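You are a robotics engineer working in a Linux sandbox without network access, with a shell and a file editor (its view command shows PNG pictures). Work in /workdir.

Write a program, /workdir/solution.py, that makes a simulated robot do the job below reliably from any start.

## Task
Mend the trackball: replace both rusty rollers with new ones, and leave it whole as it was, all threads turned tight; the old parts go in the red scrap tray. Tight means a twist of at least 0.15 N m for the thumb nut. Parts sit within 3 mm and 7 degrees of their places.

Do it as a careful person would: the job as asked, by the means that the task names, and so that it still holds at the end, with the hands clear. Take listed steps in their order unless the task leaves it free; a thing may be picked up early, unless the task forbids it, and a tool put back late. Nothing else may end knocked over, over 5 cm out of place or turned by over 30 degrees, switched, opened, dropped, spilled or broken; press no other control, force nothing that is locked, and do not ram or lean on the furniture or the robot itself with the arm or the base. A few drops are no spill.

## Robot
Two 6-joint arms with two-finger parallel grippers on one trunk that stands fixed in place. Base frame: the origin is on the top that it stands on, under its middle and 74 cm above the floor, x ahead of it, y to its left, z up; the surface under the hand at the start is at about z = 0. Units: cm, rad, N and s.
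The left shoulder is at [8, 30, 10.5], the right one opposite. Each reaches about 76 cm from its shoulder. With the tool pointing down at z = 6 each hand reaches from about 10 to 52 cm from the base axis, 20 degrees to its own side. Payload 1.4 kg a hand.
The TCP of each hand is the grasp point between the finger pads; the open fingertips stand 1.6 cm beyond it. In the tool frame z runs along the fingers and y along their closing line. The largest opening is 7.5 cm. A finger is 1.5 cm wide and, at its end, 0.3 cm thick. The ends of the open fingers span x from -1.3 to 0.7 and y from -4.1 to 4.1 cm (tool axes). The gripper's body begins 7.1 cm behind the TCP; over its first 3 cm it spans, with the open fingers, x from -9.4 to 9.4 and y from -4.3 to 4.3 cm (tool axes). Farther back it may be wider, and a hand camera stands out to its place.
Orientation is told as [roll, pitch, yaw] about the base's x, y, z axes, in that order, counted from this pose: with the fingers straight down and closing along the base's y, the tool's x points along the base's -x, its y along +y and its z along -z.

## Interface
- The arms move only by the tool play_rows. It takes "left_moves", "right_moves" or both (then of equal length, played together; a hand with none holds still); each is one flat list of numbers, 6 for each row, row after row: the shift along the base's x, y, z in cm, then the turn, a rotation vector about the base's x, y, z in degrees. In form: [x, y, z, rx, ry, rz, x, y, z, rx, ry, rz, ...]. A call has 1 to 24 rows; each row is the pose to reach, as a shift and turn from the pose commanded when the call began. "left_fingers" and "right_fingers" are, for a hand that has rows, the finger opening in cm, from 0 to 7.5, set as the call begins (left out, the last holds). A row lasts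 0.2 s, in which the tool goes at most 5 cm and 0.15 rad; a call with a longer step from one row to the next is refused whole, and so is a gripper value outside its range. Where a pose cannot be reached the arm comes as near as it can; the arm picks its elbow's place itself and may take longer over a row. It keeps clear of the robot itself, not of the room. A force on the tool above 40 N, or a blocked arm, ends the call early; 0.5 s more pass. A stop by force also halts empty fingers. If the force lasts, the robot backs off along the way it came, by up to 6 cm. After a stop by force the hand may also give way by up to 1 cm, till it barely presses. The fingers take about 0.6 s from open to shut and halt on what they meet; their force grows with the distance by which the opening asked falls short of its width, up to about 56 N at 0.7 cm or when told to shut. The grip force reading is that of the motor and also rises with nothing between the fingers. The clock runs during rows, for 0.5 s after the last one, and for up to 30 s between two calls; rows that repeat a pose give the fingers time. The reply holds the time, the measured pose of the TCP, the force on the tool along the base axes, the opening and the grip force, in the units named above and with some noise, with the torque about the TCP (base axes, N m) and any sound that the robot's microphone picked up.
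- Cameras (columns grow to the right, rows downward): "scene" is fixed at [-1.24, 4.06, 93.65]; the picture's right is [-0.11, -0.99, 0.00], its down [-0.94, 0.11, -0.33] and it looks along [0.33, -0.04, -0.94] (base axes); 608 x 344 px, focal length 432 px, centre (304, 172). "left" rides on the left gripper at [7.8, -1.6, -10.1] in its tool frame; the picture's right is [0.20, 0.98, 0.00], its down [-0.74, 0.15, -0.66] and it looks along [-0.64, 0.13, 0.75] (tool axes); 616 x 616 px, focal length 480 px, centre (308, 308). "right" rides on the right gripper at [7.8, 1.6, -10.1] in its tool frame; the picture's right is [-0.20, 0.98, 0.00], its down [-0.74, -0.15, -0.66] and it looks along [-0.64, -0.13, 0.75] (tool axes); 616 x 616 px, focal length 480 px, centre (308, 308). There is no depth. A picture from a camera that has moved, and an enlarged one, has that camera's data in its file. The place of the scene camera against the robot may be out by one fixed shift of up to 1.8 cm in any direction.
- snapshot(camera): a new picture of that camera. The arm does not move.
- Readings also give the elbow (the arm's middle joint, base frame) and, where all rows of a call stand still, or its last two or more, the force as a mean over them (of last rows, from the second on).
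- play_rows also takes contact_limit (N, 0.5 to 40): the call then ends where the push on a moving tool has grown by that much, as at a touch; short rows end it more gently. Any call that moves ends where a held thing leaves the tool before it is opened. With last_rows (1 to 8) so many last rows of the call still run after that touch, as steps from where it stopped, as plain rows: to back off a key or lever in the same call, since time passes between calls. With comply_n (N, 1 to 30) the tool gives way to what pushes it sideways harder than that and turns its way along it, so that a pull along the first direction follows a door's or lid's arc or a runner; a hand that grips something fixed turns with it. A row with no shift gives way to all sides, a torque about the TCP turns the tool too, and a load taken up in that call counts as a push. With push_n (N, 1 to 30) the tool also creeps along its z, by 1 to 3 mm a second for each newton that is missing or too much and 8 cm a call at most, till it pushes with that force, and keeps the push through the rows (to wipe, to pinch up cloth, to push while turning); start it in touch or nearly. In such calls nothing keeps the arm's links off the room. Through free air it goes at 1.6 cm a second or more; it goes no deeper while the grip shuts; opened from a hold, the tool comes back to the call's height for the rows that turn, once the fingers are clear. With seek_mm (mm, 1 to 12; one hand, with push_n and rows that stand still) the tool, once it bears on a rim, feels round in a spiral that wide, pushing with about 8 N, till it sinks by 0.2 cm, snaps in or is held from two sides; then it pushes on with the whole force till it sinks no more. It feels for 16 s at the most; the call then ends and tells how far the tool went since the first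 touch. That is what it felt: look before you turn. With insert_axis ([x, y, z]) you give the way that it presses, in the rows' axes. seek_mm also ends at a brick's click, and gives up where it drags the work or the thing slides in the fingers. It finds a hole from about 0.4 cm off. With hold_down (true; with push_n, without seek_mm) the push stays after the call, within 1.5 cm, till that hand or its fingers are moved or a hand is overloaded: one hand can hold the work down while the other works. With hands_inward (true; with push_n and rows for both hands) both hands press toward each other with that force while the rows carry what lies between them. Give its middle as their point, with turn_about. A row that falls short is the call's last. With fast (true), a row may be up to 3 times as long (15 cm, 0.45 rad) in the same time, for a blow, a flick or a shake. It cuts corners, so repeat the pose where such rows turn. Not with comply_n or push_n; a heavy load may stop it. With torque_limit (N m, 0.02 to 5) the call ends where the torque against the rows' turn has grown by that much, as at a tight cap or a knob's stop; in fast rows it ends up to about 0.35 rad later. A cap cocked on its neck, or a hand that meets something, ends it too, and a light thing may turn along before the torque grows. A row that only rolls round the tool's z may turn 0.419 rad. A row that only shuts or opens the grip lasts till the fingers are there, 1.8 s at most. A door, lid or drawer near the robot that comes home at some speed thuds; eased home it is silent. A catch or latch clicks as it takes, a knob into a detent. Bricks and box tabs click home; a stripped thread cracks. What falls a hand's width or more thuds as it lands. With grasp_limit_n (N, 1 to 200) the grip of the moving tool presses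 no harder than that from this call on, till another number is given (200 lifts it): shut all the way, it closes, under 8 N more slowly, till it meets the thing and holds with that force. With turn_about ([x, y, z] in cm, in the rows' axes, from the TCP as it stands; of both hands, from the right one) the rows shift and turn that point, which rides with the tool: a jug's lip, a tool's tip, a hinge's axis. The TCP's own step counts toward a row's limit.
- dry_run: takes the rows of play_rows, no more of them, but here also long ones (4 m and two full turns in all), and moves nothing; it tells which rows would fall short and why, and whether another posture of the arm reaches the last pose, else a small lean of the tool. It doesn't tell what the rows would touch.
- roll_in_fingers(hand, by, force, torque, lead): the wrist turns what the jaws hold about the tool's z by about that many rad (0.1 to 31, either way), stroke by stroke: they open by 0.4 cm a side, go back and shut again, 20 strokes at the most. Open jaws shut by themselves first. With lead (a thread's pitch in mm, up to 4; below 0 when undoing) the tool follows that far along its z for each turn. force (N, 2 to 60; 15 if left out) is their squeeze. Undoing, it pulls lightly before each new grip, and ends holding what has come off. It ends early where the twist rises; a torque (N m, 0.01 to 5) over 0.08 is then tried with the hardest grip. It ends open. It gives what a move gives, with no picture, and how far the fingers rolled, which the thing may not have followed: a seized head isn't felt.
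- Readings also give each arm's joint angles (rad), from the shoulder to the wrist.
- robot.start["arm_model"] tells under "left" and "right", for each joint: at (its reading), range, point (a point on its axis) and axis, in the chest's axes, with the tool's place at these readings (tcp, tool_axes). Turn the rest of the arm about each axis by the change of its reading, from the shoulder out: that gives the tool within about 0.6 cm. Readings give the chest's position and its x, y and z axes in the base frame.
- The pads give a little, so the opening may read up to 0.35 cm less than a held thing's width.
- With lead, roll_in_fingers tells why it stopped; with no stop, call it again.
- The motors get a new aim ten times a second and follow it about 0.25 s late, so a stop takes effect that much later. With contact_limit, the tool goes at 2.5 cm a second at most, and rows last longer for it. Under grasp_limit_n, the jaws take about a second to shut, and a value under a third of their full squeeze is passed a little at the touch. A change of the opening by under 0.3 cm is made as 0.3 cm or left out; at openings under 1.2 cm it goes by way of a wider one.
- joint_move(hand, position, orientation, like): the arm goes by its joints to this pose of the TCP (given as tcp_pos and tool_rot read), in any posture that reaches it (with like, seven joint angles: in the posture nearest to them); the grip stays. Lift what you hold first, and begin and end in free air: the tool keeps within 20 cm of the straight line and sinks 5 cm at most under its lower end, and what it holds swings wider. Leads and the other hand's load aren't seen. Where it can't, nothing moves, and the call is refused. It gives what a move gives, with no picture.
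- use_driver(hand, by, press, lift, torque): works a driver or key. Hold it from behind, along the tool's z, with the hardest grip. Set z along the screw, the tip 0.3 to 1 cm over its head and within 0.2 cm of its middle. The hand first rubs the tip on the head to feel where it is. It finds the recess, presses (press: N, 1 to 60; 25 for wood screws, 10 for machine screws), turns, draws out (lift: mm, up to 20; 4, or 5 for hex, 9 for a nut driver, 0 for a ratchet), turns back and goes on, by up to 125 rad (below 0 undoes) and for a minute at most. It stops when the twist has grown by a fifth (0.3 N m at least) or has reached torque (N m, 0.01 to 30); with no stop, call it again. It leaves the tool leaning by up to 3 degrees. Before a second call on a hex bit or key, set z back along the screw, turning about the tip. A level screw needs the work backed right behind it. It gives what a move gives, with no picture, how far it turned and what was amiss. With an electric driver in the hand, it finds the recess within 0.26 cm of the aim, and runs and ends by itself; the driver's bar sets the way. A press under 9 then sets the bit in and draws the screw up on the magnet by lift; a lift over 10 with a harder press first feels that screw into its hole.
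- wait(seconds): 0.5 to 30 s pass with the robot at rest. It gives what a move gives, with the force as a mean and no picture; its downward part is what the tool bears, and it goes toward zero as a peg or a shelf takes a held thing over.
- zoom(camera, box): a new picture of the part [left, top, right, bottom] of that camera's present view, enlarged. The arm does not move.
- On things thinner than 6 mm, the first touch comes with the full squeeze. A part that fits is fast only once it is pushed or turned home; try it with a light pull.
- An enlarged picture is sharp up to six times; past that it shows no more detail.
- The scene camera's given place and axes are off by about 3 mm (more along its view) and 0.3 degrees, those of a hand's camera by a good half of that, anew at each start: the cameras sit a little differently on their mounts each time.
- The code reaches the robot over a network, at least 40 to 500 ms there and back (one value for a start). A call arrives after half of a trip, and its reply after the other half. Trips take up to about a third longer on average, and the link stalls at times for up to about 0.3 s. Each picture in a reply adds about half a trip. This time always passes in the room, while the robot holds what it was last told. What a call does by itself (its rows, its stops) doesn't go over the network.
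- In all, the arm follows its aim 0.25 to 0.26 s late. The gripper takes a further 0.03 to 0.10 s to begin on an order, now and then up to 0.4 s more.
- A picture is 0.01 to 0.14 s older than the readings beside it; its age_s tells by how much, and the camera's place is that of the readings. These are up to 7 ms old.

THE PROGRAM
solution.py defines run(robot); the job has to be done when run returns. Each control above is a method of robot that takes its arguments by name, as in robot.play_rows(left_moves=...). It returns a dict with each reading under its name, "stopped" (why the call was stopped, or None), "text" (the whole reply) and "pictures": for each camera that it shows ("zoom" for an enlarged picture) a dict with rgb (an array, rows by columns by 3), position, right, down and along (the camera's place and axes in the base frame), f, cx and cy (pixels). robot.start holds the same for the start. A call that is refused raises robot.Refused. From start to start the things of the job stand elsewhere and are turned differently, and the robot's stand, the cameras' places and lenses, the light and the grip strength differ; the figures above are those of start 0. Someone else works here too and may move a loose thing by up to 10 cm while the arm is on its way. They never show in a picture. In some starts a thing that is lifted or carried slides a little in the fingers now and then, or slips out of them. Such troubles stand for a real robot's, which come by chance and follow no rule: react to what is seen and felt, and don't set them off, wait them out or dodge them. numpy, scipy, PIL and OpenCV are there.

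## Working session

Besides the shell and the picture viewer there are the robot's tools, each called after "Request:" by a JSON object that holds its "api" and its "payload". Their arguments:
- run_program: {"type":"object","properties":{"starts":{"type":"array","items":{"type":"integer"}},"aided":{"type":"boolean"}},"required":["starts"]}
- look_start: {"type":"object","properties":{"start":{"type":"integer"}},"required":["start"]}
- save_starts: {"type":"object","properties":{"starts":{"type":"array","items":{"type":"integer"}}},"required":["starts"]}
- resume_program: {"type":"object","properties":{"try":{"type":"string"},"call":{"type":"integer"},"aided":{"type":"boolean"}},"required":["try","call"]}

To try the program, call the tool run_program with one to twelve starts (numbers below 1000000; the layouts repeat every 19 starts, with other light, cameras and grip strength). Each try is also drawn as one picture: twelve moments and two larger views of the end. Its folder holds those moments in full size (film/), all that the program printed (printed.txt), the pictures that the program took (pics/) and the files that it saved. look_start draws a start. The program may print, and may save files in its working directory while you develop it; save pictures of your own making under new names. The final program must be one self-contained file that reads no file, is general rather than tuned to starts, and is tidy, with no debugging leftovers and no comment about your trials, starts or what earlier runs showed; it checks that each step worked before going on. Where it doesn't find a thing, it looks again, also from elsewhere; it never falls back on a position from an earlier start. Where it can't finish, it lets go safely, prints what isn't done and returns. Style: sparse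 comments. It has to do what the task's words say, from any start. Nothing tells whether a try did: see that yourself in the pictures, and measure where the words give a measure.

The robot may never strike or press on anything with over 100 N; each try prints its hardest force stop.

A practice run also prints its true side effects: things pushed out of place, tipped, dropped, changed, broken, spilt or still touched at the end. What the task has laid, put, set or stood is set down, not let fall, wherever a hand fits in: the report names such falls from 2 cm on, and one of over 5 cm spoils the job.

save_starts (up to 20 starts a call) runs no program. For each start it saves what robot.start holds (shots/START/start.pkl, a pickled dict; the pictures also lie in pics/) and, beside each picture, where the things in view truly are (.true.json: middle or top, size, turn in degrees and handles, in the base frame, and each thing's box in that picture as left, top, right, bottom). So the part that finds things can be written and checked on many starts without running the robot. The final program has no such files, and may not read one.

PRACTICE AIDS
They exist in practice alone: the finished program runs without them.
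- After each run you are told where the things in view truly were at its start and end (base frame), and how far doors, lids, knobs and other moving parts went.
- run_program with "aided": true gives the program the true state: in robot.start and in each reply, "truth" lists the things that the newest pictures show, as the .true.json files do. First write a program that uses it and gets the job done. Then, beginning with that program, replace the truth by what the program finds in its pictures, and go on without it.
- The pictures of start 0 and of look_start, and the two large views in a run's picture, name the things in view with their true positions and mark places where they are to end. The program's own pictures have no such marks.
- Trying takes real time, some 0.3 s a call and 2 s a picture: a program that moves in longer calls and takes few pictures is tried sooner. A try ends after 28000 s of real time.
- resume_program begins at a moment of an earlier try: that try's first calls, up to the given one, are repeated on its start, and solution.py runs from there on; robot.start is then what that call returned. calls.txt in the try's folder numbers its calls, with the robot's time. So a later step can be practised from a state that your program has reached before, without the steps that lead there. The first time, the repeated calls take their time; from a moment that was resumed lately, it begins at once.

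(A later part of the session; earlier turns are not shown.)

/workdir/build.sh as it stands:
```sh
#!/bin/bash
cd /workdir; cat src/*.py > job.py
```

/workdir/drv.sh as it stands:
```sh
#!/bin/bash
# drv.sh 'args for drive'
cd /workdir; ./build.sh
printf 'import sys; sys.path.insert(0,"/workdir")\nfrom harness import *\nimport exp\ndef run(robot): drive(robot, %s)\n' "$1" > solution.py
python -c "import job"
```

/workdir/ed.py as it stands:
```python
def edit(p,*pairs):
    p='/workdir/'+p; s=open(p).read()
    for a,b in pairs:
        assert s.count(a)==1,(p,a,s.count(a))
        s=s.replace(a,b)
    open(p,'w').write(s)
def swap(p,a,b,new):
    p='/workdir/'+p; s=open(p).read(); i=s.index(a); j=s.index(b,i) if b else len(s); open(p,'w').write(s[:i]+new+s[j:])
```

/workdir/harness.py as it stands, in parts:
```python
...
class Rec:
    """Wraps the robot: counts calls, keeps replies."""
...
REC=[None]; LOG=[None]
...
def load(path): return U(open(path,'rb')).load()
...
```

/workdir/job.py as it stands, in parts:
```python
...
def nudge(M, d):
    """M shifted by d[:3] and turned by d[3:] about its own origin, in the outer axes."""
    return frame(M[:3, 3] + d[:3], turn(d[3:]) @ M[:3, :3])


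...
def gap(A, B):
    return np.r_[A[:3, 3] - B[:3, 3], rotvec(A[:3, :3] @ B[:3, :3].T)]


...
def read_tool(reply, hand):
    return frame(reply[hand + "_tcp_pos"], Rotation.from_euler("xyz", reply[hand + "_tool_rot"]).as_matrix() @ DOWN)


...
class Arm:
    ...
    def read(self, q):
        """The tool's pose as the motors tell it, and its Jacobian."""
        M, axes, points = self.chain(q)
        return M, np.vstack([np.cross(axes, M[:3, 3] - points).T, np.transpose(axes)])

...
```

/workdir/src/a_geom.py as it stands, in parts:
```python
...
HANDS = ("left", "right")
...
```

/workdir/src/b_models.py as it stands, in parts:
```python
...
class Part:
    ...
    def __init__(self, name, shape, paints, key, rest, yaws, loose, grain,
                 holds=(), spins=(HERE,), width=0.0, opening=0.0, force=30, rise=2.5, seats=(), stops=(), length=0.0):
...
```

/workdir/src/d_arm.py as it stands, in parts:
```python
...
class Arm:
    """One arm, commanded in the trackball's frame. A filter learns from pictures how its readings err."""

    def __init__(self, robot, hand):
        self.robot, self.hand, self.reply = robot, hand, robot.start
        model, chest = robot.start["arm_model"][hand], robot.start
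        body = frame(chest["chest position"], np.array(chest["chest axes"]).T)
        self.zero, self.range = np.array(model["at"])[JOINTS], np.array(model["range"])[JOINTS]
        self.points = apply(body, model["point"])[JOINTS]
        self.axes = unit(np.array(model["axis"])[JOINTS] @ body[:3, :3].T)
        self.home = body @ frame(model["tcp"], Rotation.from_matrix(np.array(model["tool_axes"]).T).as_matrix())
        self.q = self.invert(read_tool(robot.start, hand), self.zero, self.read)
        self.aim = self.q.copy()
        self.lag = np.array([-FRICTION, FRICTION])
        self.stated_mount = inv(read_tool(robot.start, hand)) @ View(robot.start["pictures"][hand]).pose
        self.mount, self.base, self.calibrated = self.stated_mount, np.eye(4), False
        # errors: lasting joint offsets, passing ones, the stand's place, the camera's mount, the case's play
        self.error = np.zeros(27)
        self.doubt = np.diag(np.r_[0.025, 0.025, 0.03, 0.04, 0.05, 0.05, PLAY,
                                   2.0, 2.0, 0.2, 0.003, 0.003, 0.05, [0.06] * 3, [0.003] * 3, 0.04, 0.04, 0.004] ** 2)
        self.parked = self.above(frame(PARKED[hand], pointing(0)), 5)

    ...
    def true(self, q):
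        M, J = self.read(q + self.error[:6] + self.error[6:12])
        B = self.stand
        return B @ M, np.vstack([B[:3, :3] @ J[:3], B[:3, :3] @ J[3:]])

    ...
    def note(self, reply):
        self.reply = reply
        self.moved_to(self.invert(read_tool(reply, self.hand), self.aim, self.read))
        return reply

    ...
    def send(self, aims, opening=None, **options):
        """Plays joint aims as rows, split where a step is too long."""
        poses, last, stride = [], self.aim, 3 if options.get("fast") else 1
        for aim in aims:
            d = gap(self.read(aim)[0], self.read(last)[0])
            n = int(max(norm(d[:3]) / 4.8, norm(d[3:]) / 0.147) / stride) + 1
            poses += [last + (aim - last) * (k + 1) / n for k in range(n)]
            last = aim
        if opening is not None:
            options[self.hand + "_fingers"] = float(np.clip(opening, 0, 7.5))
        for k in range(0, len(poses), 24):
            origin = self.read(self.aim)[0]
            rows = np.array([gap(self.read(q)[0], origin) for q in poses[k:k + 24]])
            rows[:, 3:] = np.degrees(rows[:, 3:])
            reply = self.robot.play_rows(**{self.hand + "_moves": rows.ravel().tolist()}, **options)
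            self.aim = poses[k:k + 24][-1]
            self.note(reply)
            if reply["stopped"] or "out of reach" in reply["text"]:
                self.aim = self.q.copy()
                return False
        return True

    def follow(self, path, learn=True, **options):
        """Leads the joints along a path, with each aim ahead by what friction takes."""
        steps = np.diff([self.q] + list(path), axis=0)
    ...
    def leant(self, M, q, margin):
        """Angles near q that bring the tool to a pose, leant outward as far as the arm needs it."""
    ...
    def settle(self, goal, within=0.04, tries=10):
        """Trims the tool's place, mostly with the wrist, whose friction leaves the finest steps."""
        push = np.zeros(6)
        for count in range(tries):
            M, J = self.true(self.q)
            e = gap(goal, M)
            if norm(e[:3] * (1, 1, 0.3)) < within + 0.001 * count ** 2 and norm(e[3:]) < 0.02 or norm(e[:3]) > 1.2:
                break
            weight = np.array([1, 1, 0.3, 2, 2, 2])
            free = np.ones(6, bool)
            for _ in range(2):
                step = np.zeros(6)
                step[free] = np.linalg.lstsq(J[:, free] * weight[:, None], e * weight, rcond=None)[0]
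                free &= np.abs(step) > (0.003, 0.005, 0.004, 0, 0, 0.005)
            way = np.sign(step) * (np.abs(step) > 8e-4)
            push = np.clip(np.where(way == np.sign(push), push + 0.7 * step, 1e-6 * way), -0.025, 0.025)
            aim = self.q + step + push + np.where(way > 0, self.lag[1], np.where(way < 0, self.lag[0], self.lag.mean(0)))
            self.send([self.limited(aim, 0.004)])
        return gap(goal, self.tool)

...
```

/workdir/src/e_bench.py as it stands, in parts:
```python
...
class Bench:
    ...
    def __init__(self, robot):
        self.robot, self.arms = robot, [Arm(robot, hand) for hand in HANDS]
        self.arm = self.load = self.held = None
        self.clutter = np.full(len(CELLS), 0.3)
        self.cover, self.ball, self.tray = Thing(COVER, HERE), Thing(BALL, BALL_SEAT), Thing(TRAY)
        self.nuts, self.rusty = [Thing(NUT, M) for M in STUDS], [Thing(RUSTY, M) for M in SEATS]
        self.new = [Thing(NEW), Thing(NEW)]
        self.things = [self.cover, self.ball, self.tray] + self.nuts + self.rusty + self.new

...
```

```bash
cd /workdir && cat > aims2.py <<'EOF'
import sys,glob,pickle,numpy as np
from harness import *
for run in sys.argv[1:]:
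    L=pickle.load(open(glob.glob('/workdir/runs/'+run+'*/log.pkl')[0],'rb'))
    class R: start=None; Refused=Exception
    REC[0]=Rec(R)
    n0,(k,j)=load('/workdir/runs/'+run+'/cp_00.pkl')
    arms={x.hand:x for x in j.arms}
    pose={h:x.read(x.aim)[0] for h,x in arms.items()}
    rows={h:[] for h in arms}
    for n,name,kw,r in L:
        if name!='play_rows': continue
        h='left' if 'left_moves' in kw else 'right'; m=np.reshape(kw[h+'_moves'],(-1,6)).copy(); m[:,3:]=np.radians(m[:,3:])
        pose[h]=job.nudge(pose[h],m[-1]); M=job.read_tool(r,h)
        if r['stopped'] or 'out of reach' in r['text']: pose[h]=M; rows[h].append((n,None))
        else: rows[h].append((n,job.gap(pose[h],M)*D))
    print(run)
    for h in rows:
        buf=[]
        for n,d in rows[h]+[(9999,None)]:
            if d is not None: buf.append((n,d))
            if len(buf)>=40 or d is None and buf:
                print(' ',h,buf[0][0],buf[-1][0],np.mean([b[1] for b in buf],0),'STOP' if d is None else ''); buf=[]
EOF
python aims2.py 034_start88 034_start76; python - <<'EOF'
import pickle
L=pickle.load(open('/workdir/runs/034_start88/log.pkl','rb'))
print(L[600][3]['text']); print(L[600][3].keys())
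EOF
```

```text
034_start88
  left 1 155 [-0.11 -0.14  0.1  -0.37 -0.09 -0.1 ] 
  left 156 209 [-0.06 -0.14  0.15 -0.4  -0.11  0.01] 
  left 210 414 [-0.07  0.01  0.09 -0.06 -0.03  0.  ] 
  left 416 466 [-0.07 -0.03  0.21 -0.43 -0.27  0.04] 
  left 467 515 [-0.05 -0.08  0.1  -0.22 -0.12 -0.05] 
  left 517 565 [ 0.    0.09  0.09  0.03 -0.29  0.02] 
  left 566 572 [-0.23  0.09  0.14 -0.29 -0.06 -0.28] STOP
  left 574 587 [-0.   -0.06  0.04 -0.01 -0.23 -2.51] STOP
  right 2 71 [ 0.08 -0.08  0.22 -0.03 -0.41 -0.07] 
  right 72 255 [ 0.03  0.02  0.31  0.11 -0.27  0.1 ] 
  right 256 308 [ 0.1   0.05  0.04  0.14 -0.17 -0.07] 
  right 309 358 [ 0.11  0.11  0.18  0.13 -0.36  0.1 ] 
  right 359 596 [0.09 0.2  0.06 0.05 0.22 0.04] 
  right 597 641 [ 0.19  0.38  0.46 -0.17 -0.1   0.35] 
  right 642 688 [ 0.04  0.28  0.12 -0.32  0.68  0.2 ] 
  right 689 735 [-0.02  0.42  0.49  0.08  0.2   0.47] 
  right 736 757 [-0.19  0.37  0.18  0.17  0.99  0.19] STOP
  right 759 770 [-0.27 -0.01  0.07 -0.03  0.37 -0.7 ] STOP
  right 772 807 [-0.4  -0.2   0.43 -0.3   0.26 -1.69] STOP
  right 809 839 [-0.36 -0.16  0.4  -0.11  0.15 -1.6 ] STOP
  right 841 854 [-0.21 -0.08  0.22 -0.01  0.24 -1.77] STOP
034_start76
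  left 1 161 [-0.09 -0.11  0.14 -0.43 -0.16 -0.14] 
  left 162 214 [-0.01 -0.1   0.37 -0.45 -0.29 -0.02] 
  left 215 446 [ 0.06 -0.01  0.23 -0.09 -0.23 -0.09] 
  left 447 495 [ 0.11 -0.04  0.31 -0.27 -0.37 -0.04] 
  left 497 552 [ 0.01 -0.07  0.27 -0.31 -0.09 -0.02] 
  left 553 601 [ 0.02  0.01  0.05  0.06 -0.09 -0.09] 
  left 602 611 [ 0.08  0.08  0.16 -0.01 -0.3   0.22] STOP
  left 613 633 [ 0.07 -0.03  0.16 -0.01 -0.27 -1.48] STOP
  left 635 643 [ 0.18 -0.14  0.01 -0.08 -0.48 -2.38] STOP
  right 2 73 [ 0.17 -0.1   0.07 -0.18 -0.47 -0.17] 
  right 74 264 [-0.02 -0.1   0.35 -0.   -0.24  0.1 ] 
  right 265 316 [ 0.01  0.07 -0.    0.1  -0.17  0.12] 
  right 317 366 [ 0.09  0.12  0.26  0.54 -0.35  0.11] 
  right 367 414 [ 0.09  0.   -0.02  0.08 -0.03  0.02] 
  right 415 663 [-0.05  0.13  0.08  0.46 -0.15  0.19] 
  right 664 708 [-0.31  0.19  0.03  0.06  0.7   0.33] 
  right 709 742 [-0.24  0.14  0.25  0.34  0.1   0.28] STOP
  right 744 755 [-0.12  0.01 -0.28 -0.2   0.41 -0.87] STOP
  right 757 767 [-0.28 -0.11  0.26 -0.09  0.16 -0.87] STOP
  right 769 787 [-0.13  0.07  0.07  0.16  0.14 -1.11] STOP
  right 789 800 [ 0.01  0.04 -0.12  0.08  0.28 -0.69] STOP
  right 802 812 [ 0.03 -0.01 -0.18 -0.1   0.23 -1.49] STOP
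  right 814 826 [-0.16 -0.    0.03  0.18  0.54 -1.42] STOP
taken
dict_keys(['stopped', 'text', 'taken'])
```

```bash
cd /workdir && python - <<'EOF'
import pickle,glob
for run in sorted(glob.glob('/workdir/runs/034_*'))[:8]:
    L=pickle.load(open(run+'/log.pkl','rb')); P=[l for l in L if l[1]=='play_rows']
    for i,(n,name,kw,r) in enumerate(P):
        if r['stopped']:
            h='right' if 'left_moves' in kw else 'left'
            print(run[-7:],n,h,[ (p[3].get(h+'_wrist_force'),p[3].get(h+'_tcp_pos')) for p in (P[i-1],P[i+1])]); break
EOF
```

```text
start76 612 right [([0.6, -0.1, -0.1], [24.66, -32.97, 15.11]), ([0.0, -0.1, -0.8], [24.67, -32.97, 15.11])]
start83 578 right [([0.3, 0.2, 0.5], [24.62, -33.09, 15.08]), ([-0.4, 0.2, 0.4], [24.62, -33.08, 15.08])]
start86 572 right [([1.2, -0.2, 0.4], [24.86, -33.15, 15.17]), ([-0.2, -0.5, -0.4], [24.86, -33.15, 15.17])]
start87 603 right [([0.9, -1.1, -0.5], [24.6, -33.1, 15.07]), ([-0.1, 0.2, -0.4], [24.61, -33.09, 15.07])]
start88 573 right [([0.3, 0.0, -0.2], [24.57, -33.58, 14.76]), ([0.6, -0.6, -0.3], [24.57, -33.58, 14.76])]
start89 599 right [([-0.5, 0.1, -0.1], [24.6, -33.1, 15.02]), ([0.5, -0.2, 0.0], [24.61, -33.09, 15.01])]
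start90 600 right [([0.5, 0.1, 0.4], [24.7, -33.13, 15.23]), ([0.6, 0.7, 0.9], [24.7, -33.14, 15.23])]
start91 583 right [([0.8, -0.2, 0.8], [24.95, -33.03, 15.12]), ([-0.4, -0.8, 0.1], [24.94, -33.03, 15.12])]
```

```bash
cd /workdir && cat > aims3.py <<'EOF'
import sys,glob,pickle,numpy as np
from harness import *
out=[]
for run in sorted(glob.glob('/workdir/runs/03[34]_*')+glob.glob('/workdir/runs/029_*')):
    try: L=pickle.load(open(run+'/log.pkl','rb'))
    except Exception: continue
    class R: start=None; Refused=Exception
    REC[0]=Rec(R)
    try: n0,(k,j)=load(run+'/cp_00.pkl')
    except Exception as e: continue
    arms={x.hand:x for x in j.arms}
    pose={h:x.read(x.aim)[0] for h,x in arms.items()}
    rows={h:[] for h in arms}; first=None
    for n,name,kw,r in L:
        if name!='play_rows': continue
        h='left' if 'left_moves' in kw else 'right'; m=np.reshape(kw[h+'_moves'],(-1,6)).copy(); m[:,3:]=np.radians(m[:,3:])
        pose[h]=job.nudge(pose[h],m[-1]); M=job.read_tool(r,h)
        if r['stopped']:
            if first is None:
                o='left' if h=='right' else 'right'; first=n,o,job.gap(pose[o],job.read_tool(r,o))
            elif h==first[1]: break
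            pose[h]=M
        else: rows[h].append((n,job.gap(pose[h],M)))
    if not first: continue
    n,o,pred=first
    a=[d for k,d in rows[o] if k<n]; b=[d for k,d in rows[o] if k>n]
    if len(b)<20: continue
    obs=np.mean(b,0)-np.mean(a,0); out.append((pred,obs))
    print(run[-11:],o,pred*D,obs*D)
p,o=np.array(out).transpose(1,0,2)
for i in range(6): print(i,np.polyfit(p[:,i],o[:,i],1),np.corrcoef(p[:,i],o[:,i])[0,1])
EOF
python aims3.py
```

```text
029_start57 right [-0.1   0.06  0.06  0.28 -0.1   0.1 ] [-0.13  0.08  0.02  0.08  0.16  0.1 ]
029_start58 left [-0.15 -0.13  0.18  0.12  0.06 -0.18] [-0.06 -0.03  0.08  0.22  0.01 -0.17]
029_start60 right [ 0.09 -0.08  0.03  0.03  0.23 -0.22] [-0.11 -0.01 -0.12 -0.09  0.5  -0.24]
029_start62 right [-0.14  0.1  -0.01  0.2   0.11  0.35] [-0.2   0.12 -0.05  0.13  0.09  0.2 ]
029_start69 right [ 0.05  0.01  0.23  0.1   0.06 -0.  ] [-0.06 -0.03  0.17 -0.01  0.44 -0.04]
033_start76 right [-0.25 -0.   -0.13 -0.02 -0.19  0.02] [-0.37  0.08 -0.02  0.34  0.07  0.05]
033_start78 left [-0.34 -0.06  0.24  0.18  0.19  0.11] [-0.27 -0.04  0.05  0.32  0.11  0.02]
033_start79 right [-0.09 -0.13  0.07  0.07  0.22 -0.13] [-0.21 -0.   -0.07 -0.01  0.29 -0.22]
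033_start81 right [0.13 0.05 0.44 0.13 0.15 0.09] [ 0.09  0.13  0.28 -0.02  0.28  0.17]
034_start76 right [-0.11  0.09 -0.03  0.36 -0.17  0.18] [-0.32  0.17 -0.09  0.14  0.62  0.28]
034_start87 right [-0.06 -0.02  0.06 -0.07  0.16  0.02] [-0.09  0.07 -0.01  0.12  0.03 -0.06]
034_start88 right [0.17 0.42 0.39 0.24 0.28 0.32] [-0.03  0.33  0.17 -0.17  0.58  0.3 ]
034_start92 right [-0.32  0.16 -0.07  0.43  0.08 -0.02] [-0.21  0.18 -0.2  -0.09  0.03 -0.04]
0 [ 0.58 -0.1 ] 0.7343988791080571
1 [0.67 0.05] 0.9281413410799931
2 [ 0.67 -0.06] 0.8833512152398484
3 [-0.28  0.  ] -0.25830956082383577
4 [0.17 0.  ] 0.11820993704564703
5 [ 0.94 -0.  ] 0.917577249433197
```

```bash
cd /workdir && python - <<'EOF'
from ed import *
edit('src/d_arm.py',
('''    def __init__(self, robot, hand):
        self.robot, self.hand, self.reply = robot, hand, robot.start
''','''    def __init__(self, robot, hand, pair):
        self.robot, self.hand, self.pair, self.reply = robot, hand, pair, robot.start
'''),
('''            if reply["stopped"] or "out of reach" in reply["text"]:
                self.aim = self.q.copy()
                return False
''','''            if reply["stopped"] or "out of reach" in reply["text"]:
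                # a stop takes both hands' commands back to where they are
                for arm in self.pair if reply["stopped"] else [self]:
                    arm.note(reply)
                    arm.aim = arm.q.copy()
                return False
'''),
('''        push = np.zeros(6)
        for count in range(tries):
''','''        goal, push = self.true(self.leant(goal, self.q, 0.012))[0], np.zeros(6)
        for count in range(tries):
'''))
edit('src/e_bench.py',
('''        self.robot, self.arms = robot, [Arm(robot, hand) for hand in HANDS]
''','''        self.robot, self.arms = robot, []
        self.arms += [Arm(robot, hand, self.arms) for hand in HANDS]
'''))
EOF
./drv.sh "" && cat src/a_geom.py src/b_models.py src/c_view.py
```

```text
import cv2
import numpy as np
from scipy.optimize import least_squares
from scipy.spatial.transform import Rotation

inv, norm, rad = np.linalg.inv, np.linalg.norm, np.radians
X, Y, Z = np.eye(3)
DOWN = np.diag([-1.0, 1.0, -1.0])
HERE = np.eye(4)
HANDS = ("left", "right")


class Mishap(Exception):
    """A step went wrong; it may be tried again."""


# ---------------------------------------------------------------- geometry

def turn(w):
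    return cv2.Rodrigues(np.asarray(w, float))[0]


def rotvec(R):
    return Rotation.from_matrix(R[:3, :3]).as_rotvec()


def frame(p=(0, 0, 0), R=np.eye(3)):
    M = np.eye(4)
    M[:3, :3], M[:3, 3] = R, p
    return M


def flat(x, y, z=0.0, yaw=0.0):
    return frame((x, y, z), turn(Z * yaw))


def spun(axis, degrees):
    return frame(R=turn(axis * rad(degrees)))


def apply(M, P):
    return np.asarray(P, float) @ M[:3, :3].T + M[:3, 3]


def nudge(M, d):
    """M shifted by d[:3] and turned by d[3:] about its own origin, in the outer axes."""
    return frame(M[:3, 3] + d[:3], turn(d[3:]) @ M[:3, :3])


def raised(M, height):
    return frame(M[:3, 3] + Z * height, M[:3, :3])


def gap(A, B):
    return np.r_[A[:3, 3] - B[:3, 3], rotvec(A[:3, :3] @ B[:3, :3].T)]


def unit(v):
    return v / (norm(v, axis=-1, keepdims=True) + 1e-12)


def heading(v):
    return np.arctan2(v[1], v[0])


def wrap(a, period=2 * np.pi):
    return (a + period / 2) % period - period / 2


# ---------------------------------------------------------------- shapes

def segment(a, b, step):
    a, b = np.asarray(a, float), np.asarray(b, float)
    n = max(2, int(norm(b - a) / step))
    return np.c_[a + np.outer((np.arange(n) + 0.5) / n, b - a), np.tile(unit(b - a), (n, 1))]


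def circle(centre, radius, axis, step):
    u = unit(np.cross(axis, np.eye(3)[np.argmin(np.abs(axis))]))
    v = np.cross(axis, u)
    a = np.linspace(0, 2 * np.pi, max(16, int(2 * np.pi * radius / step)), endpoint=False)[:, None]
    return np.c_[centre + radius * (np.cos(a) * u + np.sin(a) * v), np.cos(a) * v - np.sin(a) * u]


def rectangle(x, y, z, step, corner=0.0):
    return np.vstack([segment((corner - x, s * y, z), (x - corner, s * y, z), step) for s in (-1, 1)]
                     + [segment((s * x, corner - y, z), (s * x, y - corner, z), step) for s in (-1, 1)])


class Solid:
    """A box, cylinder or sphere along the axes: `curved` lists the axes across which it is round."""

    def __init__(self, centre, half, curved=(), step=None):
        self.centre, self.half = np.array(centre, float), np.array(half, float)
        self.curved, self.step = list(curved), step
        self.straight = [k for k in range(3) if k not in curved]

    def edges(self, eye):
        c, h, step = self.centre, self.half, self.step
        if not self.curved:
            out = []
            for k in range(3):
                along, u, v = np.roll(np.diag(h), -k, 0)
                out += [segment(c + i * u + j * v - along, c + i * u + j * v + along, step)
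                        for i in (-1, 1) for j in (-1, 1)]
            return out
        r = h[self.curved[0]]
        to_eye = eye - c
        to_eye[self.straight] = 0
        s = min(r / norm(to_eye), 1.0)
        middle, reach = c + unit(to_eye) * r * s, r * np.sqrt(1 - s * s)
        if not self.straight:
            return [circle(middle, reach, unit(to_eye), step)]
        axis = np.eye(3)[self.straight[0]]
        end, side = axis * h, np.cross(axis, unit(to_eye)) * reach
        return ([circle(c + i * end, r, axis, step) for i in (-1, 1)]
                + [segment(middle + i * side - end, middle + i * side + end, step) for i in (-1, 1)])

    def hides(self, eye, P):
        half = self.half - 0.012
        o, d = (eye - self.centre) / half, (P - eye) / half
        first, last = np.zeros(len(P)), np.ones(len(P))
        for k in self.straight:
            t = (np.array([[-1], [1]]) - o[k]) / np.where(d[:, k] == 0, 1e-12, d[:, k])
            first, last = np.maximum(first, t.min(0)), np.minimum(last, t.max(0))
        if self.curved:
            o, d = o[self.curved], d[:, self.curved]
            a, b = (d * d).sum(1) + 1e-12, d @ o
            root = np.sqrt(np.maximum(b * b - a * (o @ o - 1), 0))
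            first, last = np.maximum(first, (-b - root) / a), np.minimum(last, (-b + root) / a)
        return first < last

    def distance(self, P):
        d = np.abs(P - self.centre)
        out = (d - self.half)[:, self.straight]
        if self.curved:
            out = np.c_[out, norm(d[:, self.curved], axis=1) - self.half[self.curved[0]]]
        return norm(np.maximum(out, 0), axis=1) + np.minimum(out.max(1), 0)

    def skin(self):
        U = np.stack(np.meshgrid(*[np.linspace(-1, 1, 3 + int(1.4 * h)) for h in self.half]), -1).reshape(-1, 3)
        U = U[np.abs(U).max(1) == 1]
        U[:, self.curved] = unit(U[:, self.curved])
        return self.centre + U * self.half


def box(x, y, z, step=None):
    span = np.array([x, y, z], float)
    return Solid(span.mean(1), np.abs(span[:, 1] - span[:, 0]) / 2, (), step)


def peg(x, y, z, radius, step=None):
    return Solid((x, y, np.mean(z)), (radius, radius, (z[1] - z[0]) / 2), (0, 1), step)


def rod(x, radius, step=None):
    return Solid((np.mean(x), 0, 0), ((x[1] - x[0]) / 2, radius, radius), (1, 2), step)


def walls(x, y, z, thick):
    return ([box((-x, x), (s * y, s * (y - thick)), z) for s in (-1, 1)]
            + [box((s * x, s * (x - thick)), (-y, y), z) for s in (-1, 1)])


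class Shape:
    """Solids (those with a step show their edges) and further edges, as points with tangents."""

    def __init__(self, solids, lines=()):
        self.solids, self.lines = list(solids), list(lines)
        self.skin = np.vstack([np.zeros((0, 3))] + [s.skin() for s in self.solids])
        P = np.vstack([self.skin] + [E[:, :3] for E in self.lines])
        self.bounds = box(*zip(P.min(0) - 0.1, P.max(0) + 0.1))

    def hides(self, eye, P):
        hidden = self.bounds.hides(eye, P)
        if hidden.any():
            Q = P[hidden]
            hidden[hidden] = np.any([np.zeros(len(Q), bool)] + [s.hides(eye, Q) for s in self.solids], axis=0)
        return hidden

    def edges(self, eye):
        E = np.vstack(self.lines + [e for s in self.solids if s.step for e in s.edges(eye)])
        return E[~self.hides(eye, E[:, :3])]

    def distance(self, P):
        d = self.bounds.distance(P)
        near = d < 3
        if near.any():
            d[near] = np.min([s.distance(P[near]) for s in self.solids], axis=0)
        return d


class Group:
    """Shapes, each with its pose."""

    def __init__(self, items):
        self.items = [(shape, M, inv(M)) for shape, M in items]

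    def hides(self, eye, P):
        hidden = np.zeros(len(P), bool)
        for shape, _, back in self.items:
            hidden |= shape.hides(apply(back, eye), apply(back, P))
        return hidden

    def edges(self, eye):
        out = []
        for shape, M, back in self.items:
            E = shape.edges(apply(back, eye))
            out.append(np.c_[apply(M, E[:, :3]), E[:, 3:] @ M[:3, :3].T])
        E = np.vstack(out)
        return E[~self.hides(eye, E[:, :3])]

    def distance(self, P):
        return np.min([shape.distance(apply(back, P)) for shape, _, back in self.items], axis=0)


# ---------------------------------------------------------------- the hand

TIP = 1.48


def pointing(yaw, lean=0.0, towards=None):
    """Fingers down with the camera facing along yaw, then their tips leant towards a heading."""
    towards = yaw if towards is None else towards
    return turn(lean * np.array([np.sin(towards), -np.cos(towards), 0])) @ turn(Z * yaw) @ DOWN


def facing(M):
    return heading(M[:3, 1]) - np.pi / 2


def finger_points(width, side):
    """Corners of one finger: along its outer edge on the camera's side, then along its pad's far edge."""
    P = np.array([(0.66, 0.267, 1.38), (0.685, 0.708, -1.21), (0.675, 1.644, -3.42),
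                  (-0.89, -0.039, 1.18), (-4.36, 0.134, -2.92), (0.5, -0.039, TIP), (-0.65, -0.039, TIP),
                  (0.664, 0.02, TIP), (0.664, 0.15, TIP)])
    return (P + (0, width / 2, 0)) * (1, side, 1)


def fingers(width):
    return Shape([], [segment(P[a], P[b], step) for P in (finger_points(width, s) for s in (-1, 1))
                      for a, b, step in ((0, 1, 0.2), (1, 2, 0.2), (3, 4, 0.2), (5, 6, 0.18), (7, 8, 0.04))])


def hand_points(*widths):
    P = [(x, y, z) for x in (-9.4, -4.7, 0, 4.7, 9.4) for y in (-4.5, 0, 4.5) for z in (-7.1, -12)]
    for z in (TIP, 1.1, 0.6, 0, -0.7, -1.5, -2.4, -3.4, -5):
        far, thick = max(-0.65 - 0.84 * (TIP - z), -5.5), np.interp(z, (-5, -3.4, -1.2, TIP), (2.3, 1.65, 0.7, 0.27))
        for x in np.linspace(far, 0.68, 5):
            P += [(x, s * (w / 2 + np.interp(x, (far, 0), (0.25, thick))), z) for s in (-1, 1) for w in widths]
    return np.array(P)


LINK = Solid((0, 0, 0), [4.5] * 3, (0, 1, 2))
HAND = Shape([box((-9.4, 9.4), (-5, 5), (-26, -7)), box((-5.5, 1), (-5.5, 5.5), (-7, TIP))])


# ---------------------------------------------------------------- the parts, in the trackball's frame

BOARD_Z, FLOOR_Z, LID_Z, HALF, TRAY_FLOOR = 1.4, 2.0, 6.3, 6.4, 0.3
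BOARD_HALF = np.array([15.0, 37.0])
STUDS = [flat(-5, 5, LID_Z), flat(5, -5, LID_Z)]
SEATS = [flat(3.35, 0, 3.6, np.pi / 2), flat(0, 3.35, 3.6)]
BALL_SEAT, BALL_REST = flat(0, 0, 4.92), flat(9, 14, 4.66)
THREAD, LEAD = 0.56, 0.1 / (2 * np.pi)
TIGHT = (0.42, 0.3)  # N m as read, at once or over a long turn: 0.15, the joints' friction and a margin


def bearings(foot):
    solids = []
    for s, stop in ((1, -0.12), (-1, -0.5)):
        x = (1.2 * s, 1.7 * s)
        solids += [box(x, (-1.08, 1.08), (-foot, -0.82), 0.3), box((1.77 * s, 2.06 * s), (-0.6, 0.6), (-foot, stop), 0.3)]
        solids += [box(x, (0.85 * t, 1.08 * t), (-0.82, -0.17), 0.3) for t in (-1, 1)]
    return Shape(solids)


BOARD = Shape([box((-15, 15), (-37, 37), (0, BOARD_Z), 0.8)])
BLOCKS = Shape([box(*((6.43 * s, 7.55 * s), (-1.79, 1.79))[::k], (BOARD_Z, 2.37), 0.4) for s in (-1, 1) for k in (-1, 1)])
RING = Shape([peg(9, 14, (BOARD_Z, 2.22), 1.89, 0.3)], [circle((9, 14, 2.22), 1.49, Z, 0.3)])
BASE = Shape(walls(HALF, HALF, (BOARD_Z, 4), 0.4)
             + [peg(*M[:2, 3], z, r, 0.2) for M in STUDS for z, r in (((FLOOR_Z, 5.97), 0.67), ((5.97, 6.83), 0.29))],
             [rectangle(h, h, z, 0.35) for h, z in ((HALF, 4), (6, 4), (6, FLOOR_Z), (HALF, BOARD_Z))])
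CRADLES = [(bearings(1.8), flat(x, y, 3.2, np.pi / 2)) for x, y in ((-2.5, -19), (-10, -19), (-1.5, 32.5), (-9, 32.5))]
AROUND = [(shape, HERE) for shape in (BOARD, BLOCKS, RING)] + CRADLES
INSIDE = [(bearings(1.6), M) for M in SEATS]
IDLER = (Shape([rod((-0.75, 0.75), 0.7)]), flat(-2.37, -2.37, 3.6, -np.pi / 4))
LEAFLET = (Shape([box((0, 1), (-25, 25), (0, 33))]), frame((15, 0, 0), turn(Y * 0.61)))
WALL = (Shape([box((-50, 50), (-60, -52), (0, 70))]), HERE)
TRUNK = Shape([peg(0, 0, (0, 70), 4.5)] + [box((-4, 11), (20 * s, 40 * s), (0, 2)) for s in (-1, 1)]
              + [peg(6, 30 * s, (0, 14), 6) for s in (-1, 1)])


def ground(P):
    return np.where(np.all(np.abs(np.asarray(P)[..., :2]) < BOARD_HALF, -1), BOARD_Z, 0.0)


class Part:
    """A kind of thing: how it looks, how it lies, and how it may be held.

    paints: points of each colour; the first colour, at `key`, is what a search starts from.
    holds: (cost, the tool's pose on it); spins: turns that leave it the same; loose: axes it is seen to turn about.
    rise: how far it is lifted straight up; stops: heights at which it is lined up on its way into a seat.
    """

    def __init__(self, name, shape, paints, key, rest, yaws, loose, grain,
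                 holds=(), spins=(HERE,), width=0.0, opening=0.0, force=30, rise=2.5, seats=(), stops=(), length=0.0):
        self.name, self.shape, self.key, self.rest, self.grain = name, shape, np.array(key, float), rest, grain
        self.paints = {colour: np.array(P, float)[:, :3] for colour, P in paints.items()}
        self.yaws, self.loose, self.spins = rad(np.array(yaws, float)), np.array(loose, float), spins
        self.holds = [(cost, inv(M)) for cost, M in holds]
        self.width, self.opening, self.force, self.rise = width, opening, force, rise
        self.seats, self.stops, self.length = seats, stops, length

    def lying(self, x, y, yaw=0.0, z=None):
        return flat(x, y, ground((x, y)) if z is None else z, yaw) @ self.rest

    def propped(self, pose, height):
        """A level pose and, where the part's far end is over another level, the pose tipped onto that."""
        ends = apply(pose, [self.key, self.key + self.length * X])
        step = np.diff(height(ends))[0]
        if not 0.5 < abs(step) < 2:
            return [pose]
        return [pose, pose @ frame(self.key, turn(-Y * step / self.length)) @ frame(-self.key)]

    def off(self, pose, place):
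        """How far a pose lies from a place, and by what angle that can be seen."""
        turned = [np.arccos(np.clip(pose[:3, k] @ place[:3, k], -1, 1)) for k in range(3) if np.delete(self.loose, k).all()]
        return norm(pose[:3, 3] - place[:3, 3]), max(turned, default=0.0)

    def slack(self, pose, shift, turns, axes=np.eye(3)):
        """Likely errors along and about the given axes, less the turns that can't be seen."""
        seen = pose[:3, :3] @ np.diag(self.loose) @ pose[:3, :3].T
        out = np.zeros((6, 6))
        out[:3, :3], out[3:, 3:] = axes * shift, seen @ (axes * turns)
        return out


def grip_at(point, pitch, yaw=0, pad=(0, 0, 0)):
    return frame(point, pointing(rad(yaw), rad(pitch))) @ frame(-np.array(pad))


def roller(name, colour):
    shape = Shape([rod((-1.2, 1.2), 0.7, 0.15), rod((1.2, 1.7), 0.8, 0.15), rod((-1.7, -1.2), 0.8, 0.15),
                   rod((-2.9, -1.7), 0.3, 0.15), rod((-3.1, -2.9), 1.3, 0.15)])
    paints = {"black": np.vstack([circle(X * x, 0.62, X, 1) for x in (-3.1, -2.9)]),
              colour: np.vstack([circle(X * x, 0.7, X, 1) for x in (-0.9, -0.5, 0.5, 0.9)])}
    holds = [(abs(pitch - 10) / 15 + yaw / 180, grip_at((0, 0, 0), pitch, yaw, (-0.25, 0, TIP - 0.6)))
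             for yaw in (0, 180) for pitch in (10, 5, 15, 0, 20, 26, -8)]
    return Part(name, shape, paints, (-3, 0, 0), frame((0, 0, 0.98), turn(Y * 0.107)), range(0, 360, 15), (0, 1, 1), 0.4,
                holds, [spun(X, a) for a in range(-32, 33, 4)], width=1.32, opening=2.8,
                seats=SEATS, stops=(1.0, 0.5, 0.2), length=4.5)


NEW, RUSTY = roller("new roller", "grey"), roller("rusty roller", "orange")
NUT = Part("thumb nut", Shape([peg(0, 0, (0.32, 1.2), 1.228, 0.15), peg(0, 0, (0, 0.32), 0.68, 0.15)],
                              [circle((0, 0, z), 0.32, Z, 0.15) for z in (0, 1.2)]),
           {"black": circle((0, 0, 1.2), 0.8, Z, 1)}, (0, 0, 1.1), HERE, [0], (1, 1, 0), 0.3,
           [(pitch / 15, grip_at((0, 0, 1.75), pitch, 0, (-0.2, 0, 0))) for pitch in range(0, 22, 3)],
           [spun(Z, a) for a in range(0, 360, 15)], width=2.27, opening=3.7, seats=STUDS, stops=(0.7, 0.25))
< truncated lines 361-369 >
...   [circle((0, 0, LID_Z), 2.75, Z, 0.3)] + [circle(M[:3, 3], 0.37, Z, 0.15) for M in STUDS]),
             {"pale": circle((0, 0, LID_Z), 3.7, Z, 1)}, (0, 3.6, LID_Z), flat(0, 0, -4), range(-90, 90, 10), (1, 1, 1), 0.8,
             [(abs(pitch - 6) / 15, grip_at((x * s, 4.7 * s, 7.98), pitch, yaw + 90 - 90 * s))
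              for s in (1, -1) for x, yaw in ((0.2, 0), (1.0, 180)) for pitch in range(0, 25, 3)],
             width=0.9, opening=2.4, force=200, rise=5.0, seats=(HERE,), stops=(3.2, 1.4, 1.1, 0.6))
TRAY = Part("scrap tray", Shape(walls(7.3, 4.85, (0, 2.48), 0.15),
                                [rectangle(x, y, z, 0.3, 0.9) for x, y, z in ((7.5, 5, 2.48), (7.23, 4.74, 2.48), (7.3, 4.85, 0))]),
            {"red": rectangle(6, 3.7, 2.5, 1.5)}, (0, 0, 1.5), HERE, range(0, 180, 10), (1, 1, 1), 0.8)
WHOLE = Part("trackball", Group(AROUND + [(BASE, HERE), (COVER.shape, HERE), (BALL.shape, BALL_SEAT)]
                                + [(NUT.shape, M) for M in STUDS]),
             {"orange": apply(BALL_SEAT, BALL.paints["orange"]), "grey": COVER.paints["pale"],
              "black": np.vstack([apply(M, NUT.paints["black"]) for M in STUDS])},
             (0, 0, 7), HERE, range(-45, 46, 5), (1, 1, 1), 0.8)


# ---------------------------------------------------------------- fitting shapes to pictures

def sample(image, uv):
    uv = np.asarray(uv, np.float32)
    return cv2.remap(image, uv[..., 0], uv[..., 1], cv2.INTER_LINEAR, borderMode=cv2.BORDER_REPLICATE)


class View:
    """A picture, its camera's pose, and the part of it that the fingers leave free."""

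    def __init__(self, picture):
        self.rgb, self.f = picture["rgb"], picture["f"]
        self.middle = np.array([picture["cx"], picture["cy"]]) - 0.5
        u, _, v = np.linalg.svd(np.c_[picture["right"], picture["down"], picture["along"]])
        self.pose = frame(picture["position"], u @ v)
        self.size = np.array(self.rgb.shape[1::-1])
        self.free = np.ones(self.rgb.shape[:2], np.uint8)
        self.screens, self.maps, self.masks = Group([]), {}, {}
        self.tone = cv2.GaussianBlur(np.sqrt(self.rgb.astype(np.float32) + 6), (0, 0), 0.9)

    def pixels(self, Q):
        return Q[..., :2] / np.maximum(Q[..., 2:], 0.5) * self.f + self.middle

    def project(self, P):
        return self.pixels(apply(inv(self.pose), P))

    def on_plane(self, uv, z):
        uv = np.asarray(uv, float)
        ray = np.concatenate([(uv - self.middle) / self.f, np.ones_like(uv[..., :1])], -1) @ self.pose[:3, :3].T
        return self.pose[:3, 3] + ray * ((z - self.pose[2, 3]) / np.minimum(ray[..., 2:], -1e-3))

    def shows(self, uv, margin=3):
        inside = np.all((uv >= margin) & (uv < self.size - 1 - margin), -1)
        i = np.clip(np.rint(uv), 0, self.size - 1).astype(int)
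        return inside & (self.free[i[..., 1], i[..., 0]] > 0)

    def sees(self, P):
        seen = self.shows(self.project(P))
        seen[seen] = ~self.screens.hides(self.pose[:3, 3], P[seen])
        return seen

    def block(self, points, margin=7):
        hull = cv2.convexHull(np.rint(self.project(points)).astype(np.int32))
        cv2.fillConvexPoly(self.free, hull, 0)
        cv2.polylines(self.free, [hull], True, 0, margin)

    def edges(self, shape, M):
        """The shape's edge points that can be seen when it stands at M, in its own frame."""
        E = shape.edges(apply(inv(M), self.pose[:3, 3]))
        return E[self.sees(apply(M, E[:, :3]))]

    def mask(self, colour):
        """Where the picture has a colour; tint and brightness are judged against the blue board."""
        if not self.masks:
            r, g, b = np.moveaxis(2 * np.log(self.tone), 2, 0)
            r, b = r - g, b - g
            blue = (r < -0.06) & (r > -0.33) & (b > 0.01) & (b < 0.28) & (g > 4.2) & (self.free > 0)
            uv = np.argwhere(blue[::4, ::4])[:, ::-1] * 4
            u, v = uv[ground(self.on_plane(uv, BOARD_Z)) > 0].T
            r0, b0, g0 = (np.median(c[v, u]) for c in (r, b, g)) if len(u) > 300 else (-0.17, 0.11, np.percentile(g, 70))
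            plain = (np.abs(r) < 0.36) & (np.abs(b) < 0.36)
            dark = np.full(g.shape, g0 - 0.6)
            for tinted in (r > 0.76, r < -0.36):  # the tray and the table lend black things their colour
                dark[tinted] = np.median(np.r_[g[tinted], g0]) - 0.5
            self.masks = {"black": (np.abs(b) < 0.3) & (cv2.erode(g, np.ones((3, 3))) < dark),
                          "grey": plain & (g > g0 - 1.1),
                          "pale": plain & (r - b > r0 - b0 + 0.17) & (g > g0 - 0.9),
                          "orange": (r > 0.36) & (b < -0.22 * r - 0.15), "red": (r > 0.6) & (b > -0.22 * r - 0.1),
                          "bare": (np.hypot(r - r0, b - b0) < 0.11) & (g > g0 - 1.0) | (r < -0.4)}
        return self.masks[colour]

    def share(self, colour, P, unseen=0.5):
        """The share of the points (last but one axis) that show in a colour."""
        uv = self.project(P)
        i = np.clip(np.rint(uv), 0, self.size - 1).astype(int)
        return np.where(self.shows(uv), self.mask(colour)[i[..., 1], i[..., 0]], unseen).mean(-1)

    def normals(self, E, M):
        uv = self.project(apply(M, E[:, :3]))
        t = unit(self.project(apply(M, E[:, :3] + 0.01 * E[:, 3:6])) - uv)
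        return uv, t[:, ::-1] * (1, -1)

    def edge_maps(self, spread):
        """Edge strength from 0 to 255 for each of 12 directions, spread over so many pixels."""
        if not self.maps:
            gx, gy = (cv2.Sobel(self.tone, cv2.CV_32F, *k, scale=1 / 8) for k in ((1, 0), (0, 1)))
            xx, xy, yy = (gx * gx).sum(2), (gx * gy).sum(2), (gy * gy).sum(2)
            self.maps[0] = []
            for a in np.arange(12) * np.pi / 12:
                c, s = np.float32(np.cos(a)), np.float32(np.sin(a))
                across = np.maximum(c * c * xx + 2 * c * s * xy + s * s * yy, 0)
                e = np.maximum(np.sqrt(across) - 2 * np.sqrt(np.maximum(xx + yy - across, 0)) - 0.04, 0)
                self.maps[0].append((255 * e / (e + 0.2)).astype(np.uint8) * self.free)
        if spread not in self.maps:
            disc = cv2.getStructuringElement(cv2.MORPH_RECT, (2 * (spread // 2) + 1,) * 2)
            self.maps[spread] = np.array([cv2.blur(cv2.dilate(m, disc), disc.shape) for m in self.maps[0]])
        return self.maps[spread]

    def scores(self, E, poses, spread):
        """How well the edge points E lie on the picture's edges, for each of many poses."""
        C = inv(self.pose) @ poses
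        Q = E[:, :3] @ C[:, :3, :3].transpose(0, 2, 1) + C[:, None, :3, 3]
        uv = self.pixels(Q)
        t = self.pixels(Q + 0.01 * E[:, 3:6] @ C[:, :3, :3].transpose(0, 2, 1)) - uv
        way = np.rint(np.arctan2(-t[..., 0], t[..., 1]) * 12 / np.pi).astype(int) % 12
        i = np.clip(np.rint(uv), 0, self.size - 1).astype(int)
        return np.where(self.shows(uv), self.edge_maps(spread)[way, i[..., 1], i[..., 0]] / 255, 0.15).mean(1)

    def offsets(self, uv, n, reach):
        """For each point, how far along n the best edge lies, and its strength from 0 to 1."""
        d = np.arange(-reach - 1, reach + 1.01, 0.5)
        line = uv[:, None] + n[:, None] * d[:, None]
        t = (n[:, ::-1] * (1, -1))[:, None]
        colour = sum(sample(self.tone, line + k * t) for k in (-1.5, 0, 1.5)) / 3
        g = norm(colour[:, 2:] - colour[:, :-2], axis=2)
        mid, d = g[:, 1:-1], d[2:-2]
        peak = (mid >= g[:, :-2]) & (mid > g[:, 2:])
        strength = np.maximum(mid - 0.05, 0) / (mid + 0.15) * peak
        k = np.argmax(strength * np.exp(-0.5 * (d / (0.7 * reach)) ** 2), 1)
        rows = np.arange(len(uv))
        a, b, c = g[rows, k], g[rows, k + 1], g[rows, k + 2]
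        return d[k] + 0.25 * np.clip((a - c) / np.minimum(a - 2 * b + c, -1e-6), -1, 1), strength[rows, k]


class Fit:
    """A shape's pose near a guess. The columns of `slack` are its likely errors: shifts and turns."""

    def __init__(self, views, shape, guess, slack):
        self.views, self.shape, self.guess = views, shape, guess
        self.slack = np.diag(slack) if np.ndim(slack) == 1 else slack
        self.u, self.quality = np.zeros(self.slack.shape[1]), 0.0

    @property
    def pose(self):
        return nudge(self.guess, self.slack @ self.u)

    def poses(self, U):
        D = U @ self.slack.T
        out = np.tile(self.guess, (len(U), 1, 1))
        out[:, :3, :3] = Rotation.from_rotvec(D[:, 3:]).as_matrix() @ self.guess[:3, :3]
        out[:, :3, 3] += D[:, :3]
        return out

    def rows(self, view, E):
        """Pixels and normals of the edge points, and how they move along these with each column."""
        uv, n = view.normals(E, self.pose)
        moved = self.poses(self.u + 1e-3 * np.eye(len(self.u)))
        return uv, n, np.array([((view.project(apply(M, E[:, :3])) - uv) * n).sum(1) for M in moved]).T * 1e3

    def search(self, tries=4):
        """Annealed random search, then a fine fit from several of its best ends."""
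        rng, count, size = np.random.default_rng(0), 1500, len(self.u)
        edges = [view.edges(self.shape, self.guess) for view in self.views]
        edges = [(v, E[::len(E) // 150 + 1]) for v, E in zip(self.views, edges) if len(E) > 8]
        if not edges:
            return self.refine()
        J = np.vstack([self.rows(v, E)[2] for v, E in edges])
        H = J.T @ J / len(J)
        U = rng.standard_normal((2 * count, size))
        U[0] = 0
        for spread in [s for s in (24, 16, 12, 8, 6) if s < 1.2 * np.sqrt(np.trace(H))] + [4, 2]:
            step = np.linalg.cholesky(inv(H * size / (0.6 * spread) ** 2 + 4 * np.eye(size)))
            for _ in range(2):
                score = np.mean([v.scores(E, self.poses(U), spread) for v, E in edges], 0) - 0.003 * (U * U).sum(1)
                best = self.distinct(U[np.argsort(-score)[:300]], H, 0.4 * spread, 40)
                U = np.vstack([best, np.repeat(best, count // len(best), 0)])
                U[len(best):] += rng.standard_normal((len(U) - len(best), size)) @ step.T
        ends = []
        for self.u in list(self.distinct(best, H, 3.0, tries)) + [np.zeros(size)]:
            self.refine((4, 3, 2))
            ends.append((self.quality - 0.003 * self.u @ self.u, self.u))
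        self.u = max(ends, key=lambda e: e[0])[1]
        return self.refine((2, 2))

    @staticmethod
    def distinct(U, H, apart, count):
        kept = []
        while len(U) and len(kept) < count:
            kept.append(U[0])
            U = U[np.einsum("ij,jk,ik->i", U - U[0], H, U - U[0]) > apart ** 2]
        return np.array(kept)

    def refine(self, reaches=(8, 6, 4, 3, 2, 2)):
        self.quality, self.count, self.covariance = 0.0, 0, self.slack @ self.slack.T
        for reach in reaches:
            J, d, w = [], [], []
            for view in self.views:
                E = view.edges(self.shape, self.pose)
                if len(E):
                    uv, n, moves = self.rows(view, E)
                    offset, strength = view.offsets(uv, n, reach)
                    J.append(moves), d.append(offset), w.append(strength)
            if sum(map(len, d)) < 10:
                self.quality = 0.0
                break
            J, d, w = np.vstack(J), np.concatenate(d), np.concatenate(w)
            du = np.zeros(len(self.u))
            for width in (reach, 0.6 * reach, 0.4 * reach, 0.4 * reach):
                # neighbouring points err together, so each counts for little
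                k = 0.2 * w / (1 + ((d - J @ du) / width) ** 2) ** 2
                A = J.T @ (J * k[:, None]) + np.eye(len(du))
                du = np.linalg.solve(A, J.T @ (k * d) - self.u)
            self.u = self.u + du
            self.quality, self.count = np.mean(w * np.exp(-0.5 * ((d - J @ du) / 1.2) ** 2)), len(d)
            self.covariance = self.slack @ inv(A) @ self.slack.T
        return self


def painted(view, part, pose):
    """How well the worst of a part's colours agrees with the view."""
    shares = []
    for colour, P in part.paints.items():
        P = apply(pose, P[~part.shape.hides(apply(inv(pose), view.pose[:3, 3]), P)])
        P = P[view.sees(P)]
        if len(P) > 2:
            shares.append(view.share(colour, P))
    return min(shares, default=0.0)


def match(view, part, guess, slack, least=0.4, sure=0.66, wide=True):
    """A fit of the part near a guess, if its edges agree with the view and, unless they are sure, its colours."""
    fit = Fit([view], part.shape, guess, slack)
    fit = fit.search() if wide else fit.refine((5, 4, 3, 2, 2))
    fit.share = fit.count / len(part.shape.edges(apply(inv(fit.pose), view.pose[:3, 3])))
    if fit.quality > least and fit.share > 0.25 and (fit.quality > sure or painted(view, part, fit.pose) > 0.6):
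        return fit


def hunches(view, part, height, allowed, most=5):
    """Likely poses of a part anywhere in a view, the best first."""
    eye, uv = view.pose[:3, 3], np.argwhere((view.mask(next(iter(part.paints))) & (view.free > 0))[::2, ::2])[:, ::-1] * 2
    lift = apply(part.rest, part.key)[2]
    P = view.on_plane(uv, lift + BOARD_Z)
    P = view.on_plane(uv, lift + height(P)[:, None])
    P = P[allowed(P)]
    P = P[np.unique(np.rint(P[:, :2] / part.grain), axis=0, return_index=True)[1]]
    blocks, found = np.unique(P[:, :2] // max(8, norm(eye) / 5), axis=0, return_inverse=True)[1].ravel(), []
    for Q in (P[blocks == k] for k in np.unique(blocks)):
        spread = int(np.clip(0.6 * part.grain * view.f / norm(Q[0] - eye) + 1, 1, 8)) * 2
        for yaw in part.yaws:
            poses = np.tile(flat(0, 0, 0, yaw) @ part.rest, (len(Q), 1, 1))
            poses[:, :3, 3] = Q - poses[0, :3, :3] @ part.key
            own = apply(inv(poses.mean(0)), eye)
            colour = np.ones(len(Q))
            for name, points in part.paints.items():
                points = points[~part.shape.hides(own, points)]
                if len(points):
                    colour *= view.share(name, points @ poses[0, :3, :3].T + poses[:, None, :3, 3])
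            if colour.max() > 0.4:
                E, poses, colour = part.shape.edges(own), poses[colour > 0.4], colour[colour > 0.4]
                score = view.scores(E[::len(E) // 90 + 1], poses, spread) * np.sqrt(colour)
                found += [(score[k], poses[k]) for k in np.argsort(-score)[:2] if score[k] > 0.25]
    kept = []
    for _, M in sorted(found, key=lambda f: -f[0]):
        if len(kept) < most and all(norm(gap(M, N) * (1, 1, 1, 3, 3, 3)) > 4 * part.grain for N in kept):
            kept.append(M)
    return kept


def detect(view, part, height, allowed):
    """Fits of the part anywhere in a view."""
    fits = [match(view, part, M, part.slack(M, (0.6, 0.6, 0.6), np.array([0.4, 0.4, 0.35]) / (1 + 5 * part.grain)))
            for level in hunches(view, part, height, allowed) for M in part.propped(level, height)]
    return [fit for fit in fits if fit]
```

```bash
cd /workdir && grep -n "least_squares" job.py; python - <<'EOF'
import ast,re,collections
src=open('/workdir/job.py').read(); t=ast.parse(src)
names=collections.Counter(re.findall(r'[A-Za-z_][A-Za-z_0-9]*',src))
for n in ast.walk(t):
    if isinstance(n,(ast.FunctionDef,ast.ClassDef)) and names[n.name]<2: print('unused',n.name)
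    if isinstance(n,ast.Name) and isinstance(n.ctx,ast.Store) and names[n.id]<2: print('unused var',n.id)
    if isinstance(n,ast.Attribute) and isinstance(n.ctx,ast.Store) and names[n.attr]<2: print('unused attr',n.attr)
print(max(len(l) for l in src.split('\n')), sum(len(l)>125 for l in src.split('\n')))
EOF
cat solution.py
```

```text
3:from scipy.optimize import least_squares
140 3
import sys; sys.path.insert(0,"/workdir")
from harness import *
import exp
def run(robot): drive(robot, )
```

```bash
cd /workdir && sed -i '/from scipy.optimize import least_squares/d' src/a_geom.py && ./drv.sh "" && echo ok && awk 'length>120 {print FILENAME": "FNR": "length}' src/*.py
```

```text
ok
src/b_models.py: 59: 122
src/b_models.py: 65: 122
src/b_models.py: 114: 124
src/b_models.py: 136: 121
src/b_models.py: 150: 125
src/b_models.py: 156: 125
src/b_models.py: 161: 132
src/c_view.py: 62: 121
src/c_view.py: 233: 122
src/d_arm.py: 136: 121
src/d_arm.py: 258: 121
src/e_bench.py: 224: 121
src/e_bench.py: 267: 127
src/e_bench.py: 283: 140
src/f_job.py: 199: 121
src/f_job.py: 225: 123
src/f_job.py: 311: 122
```

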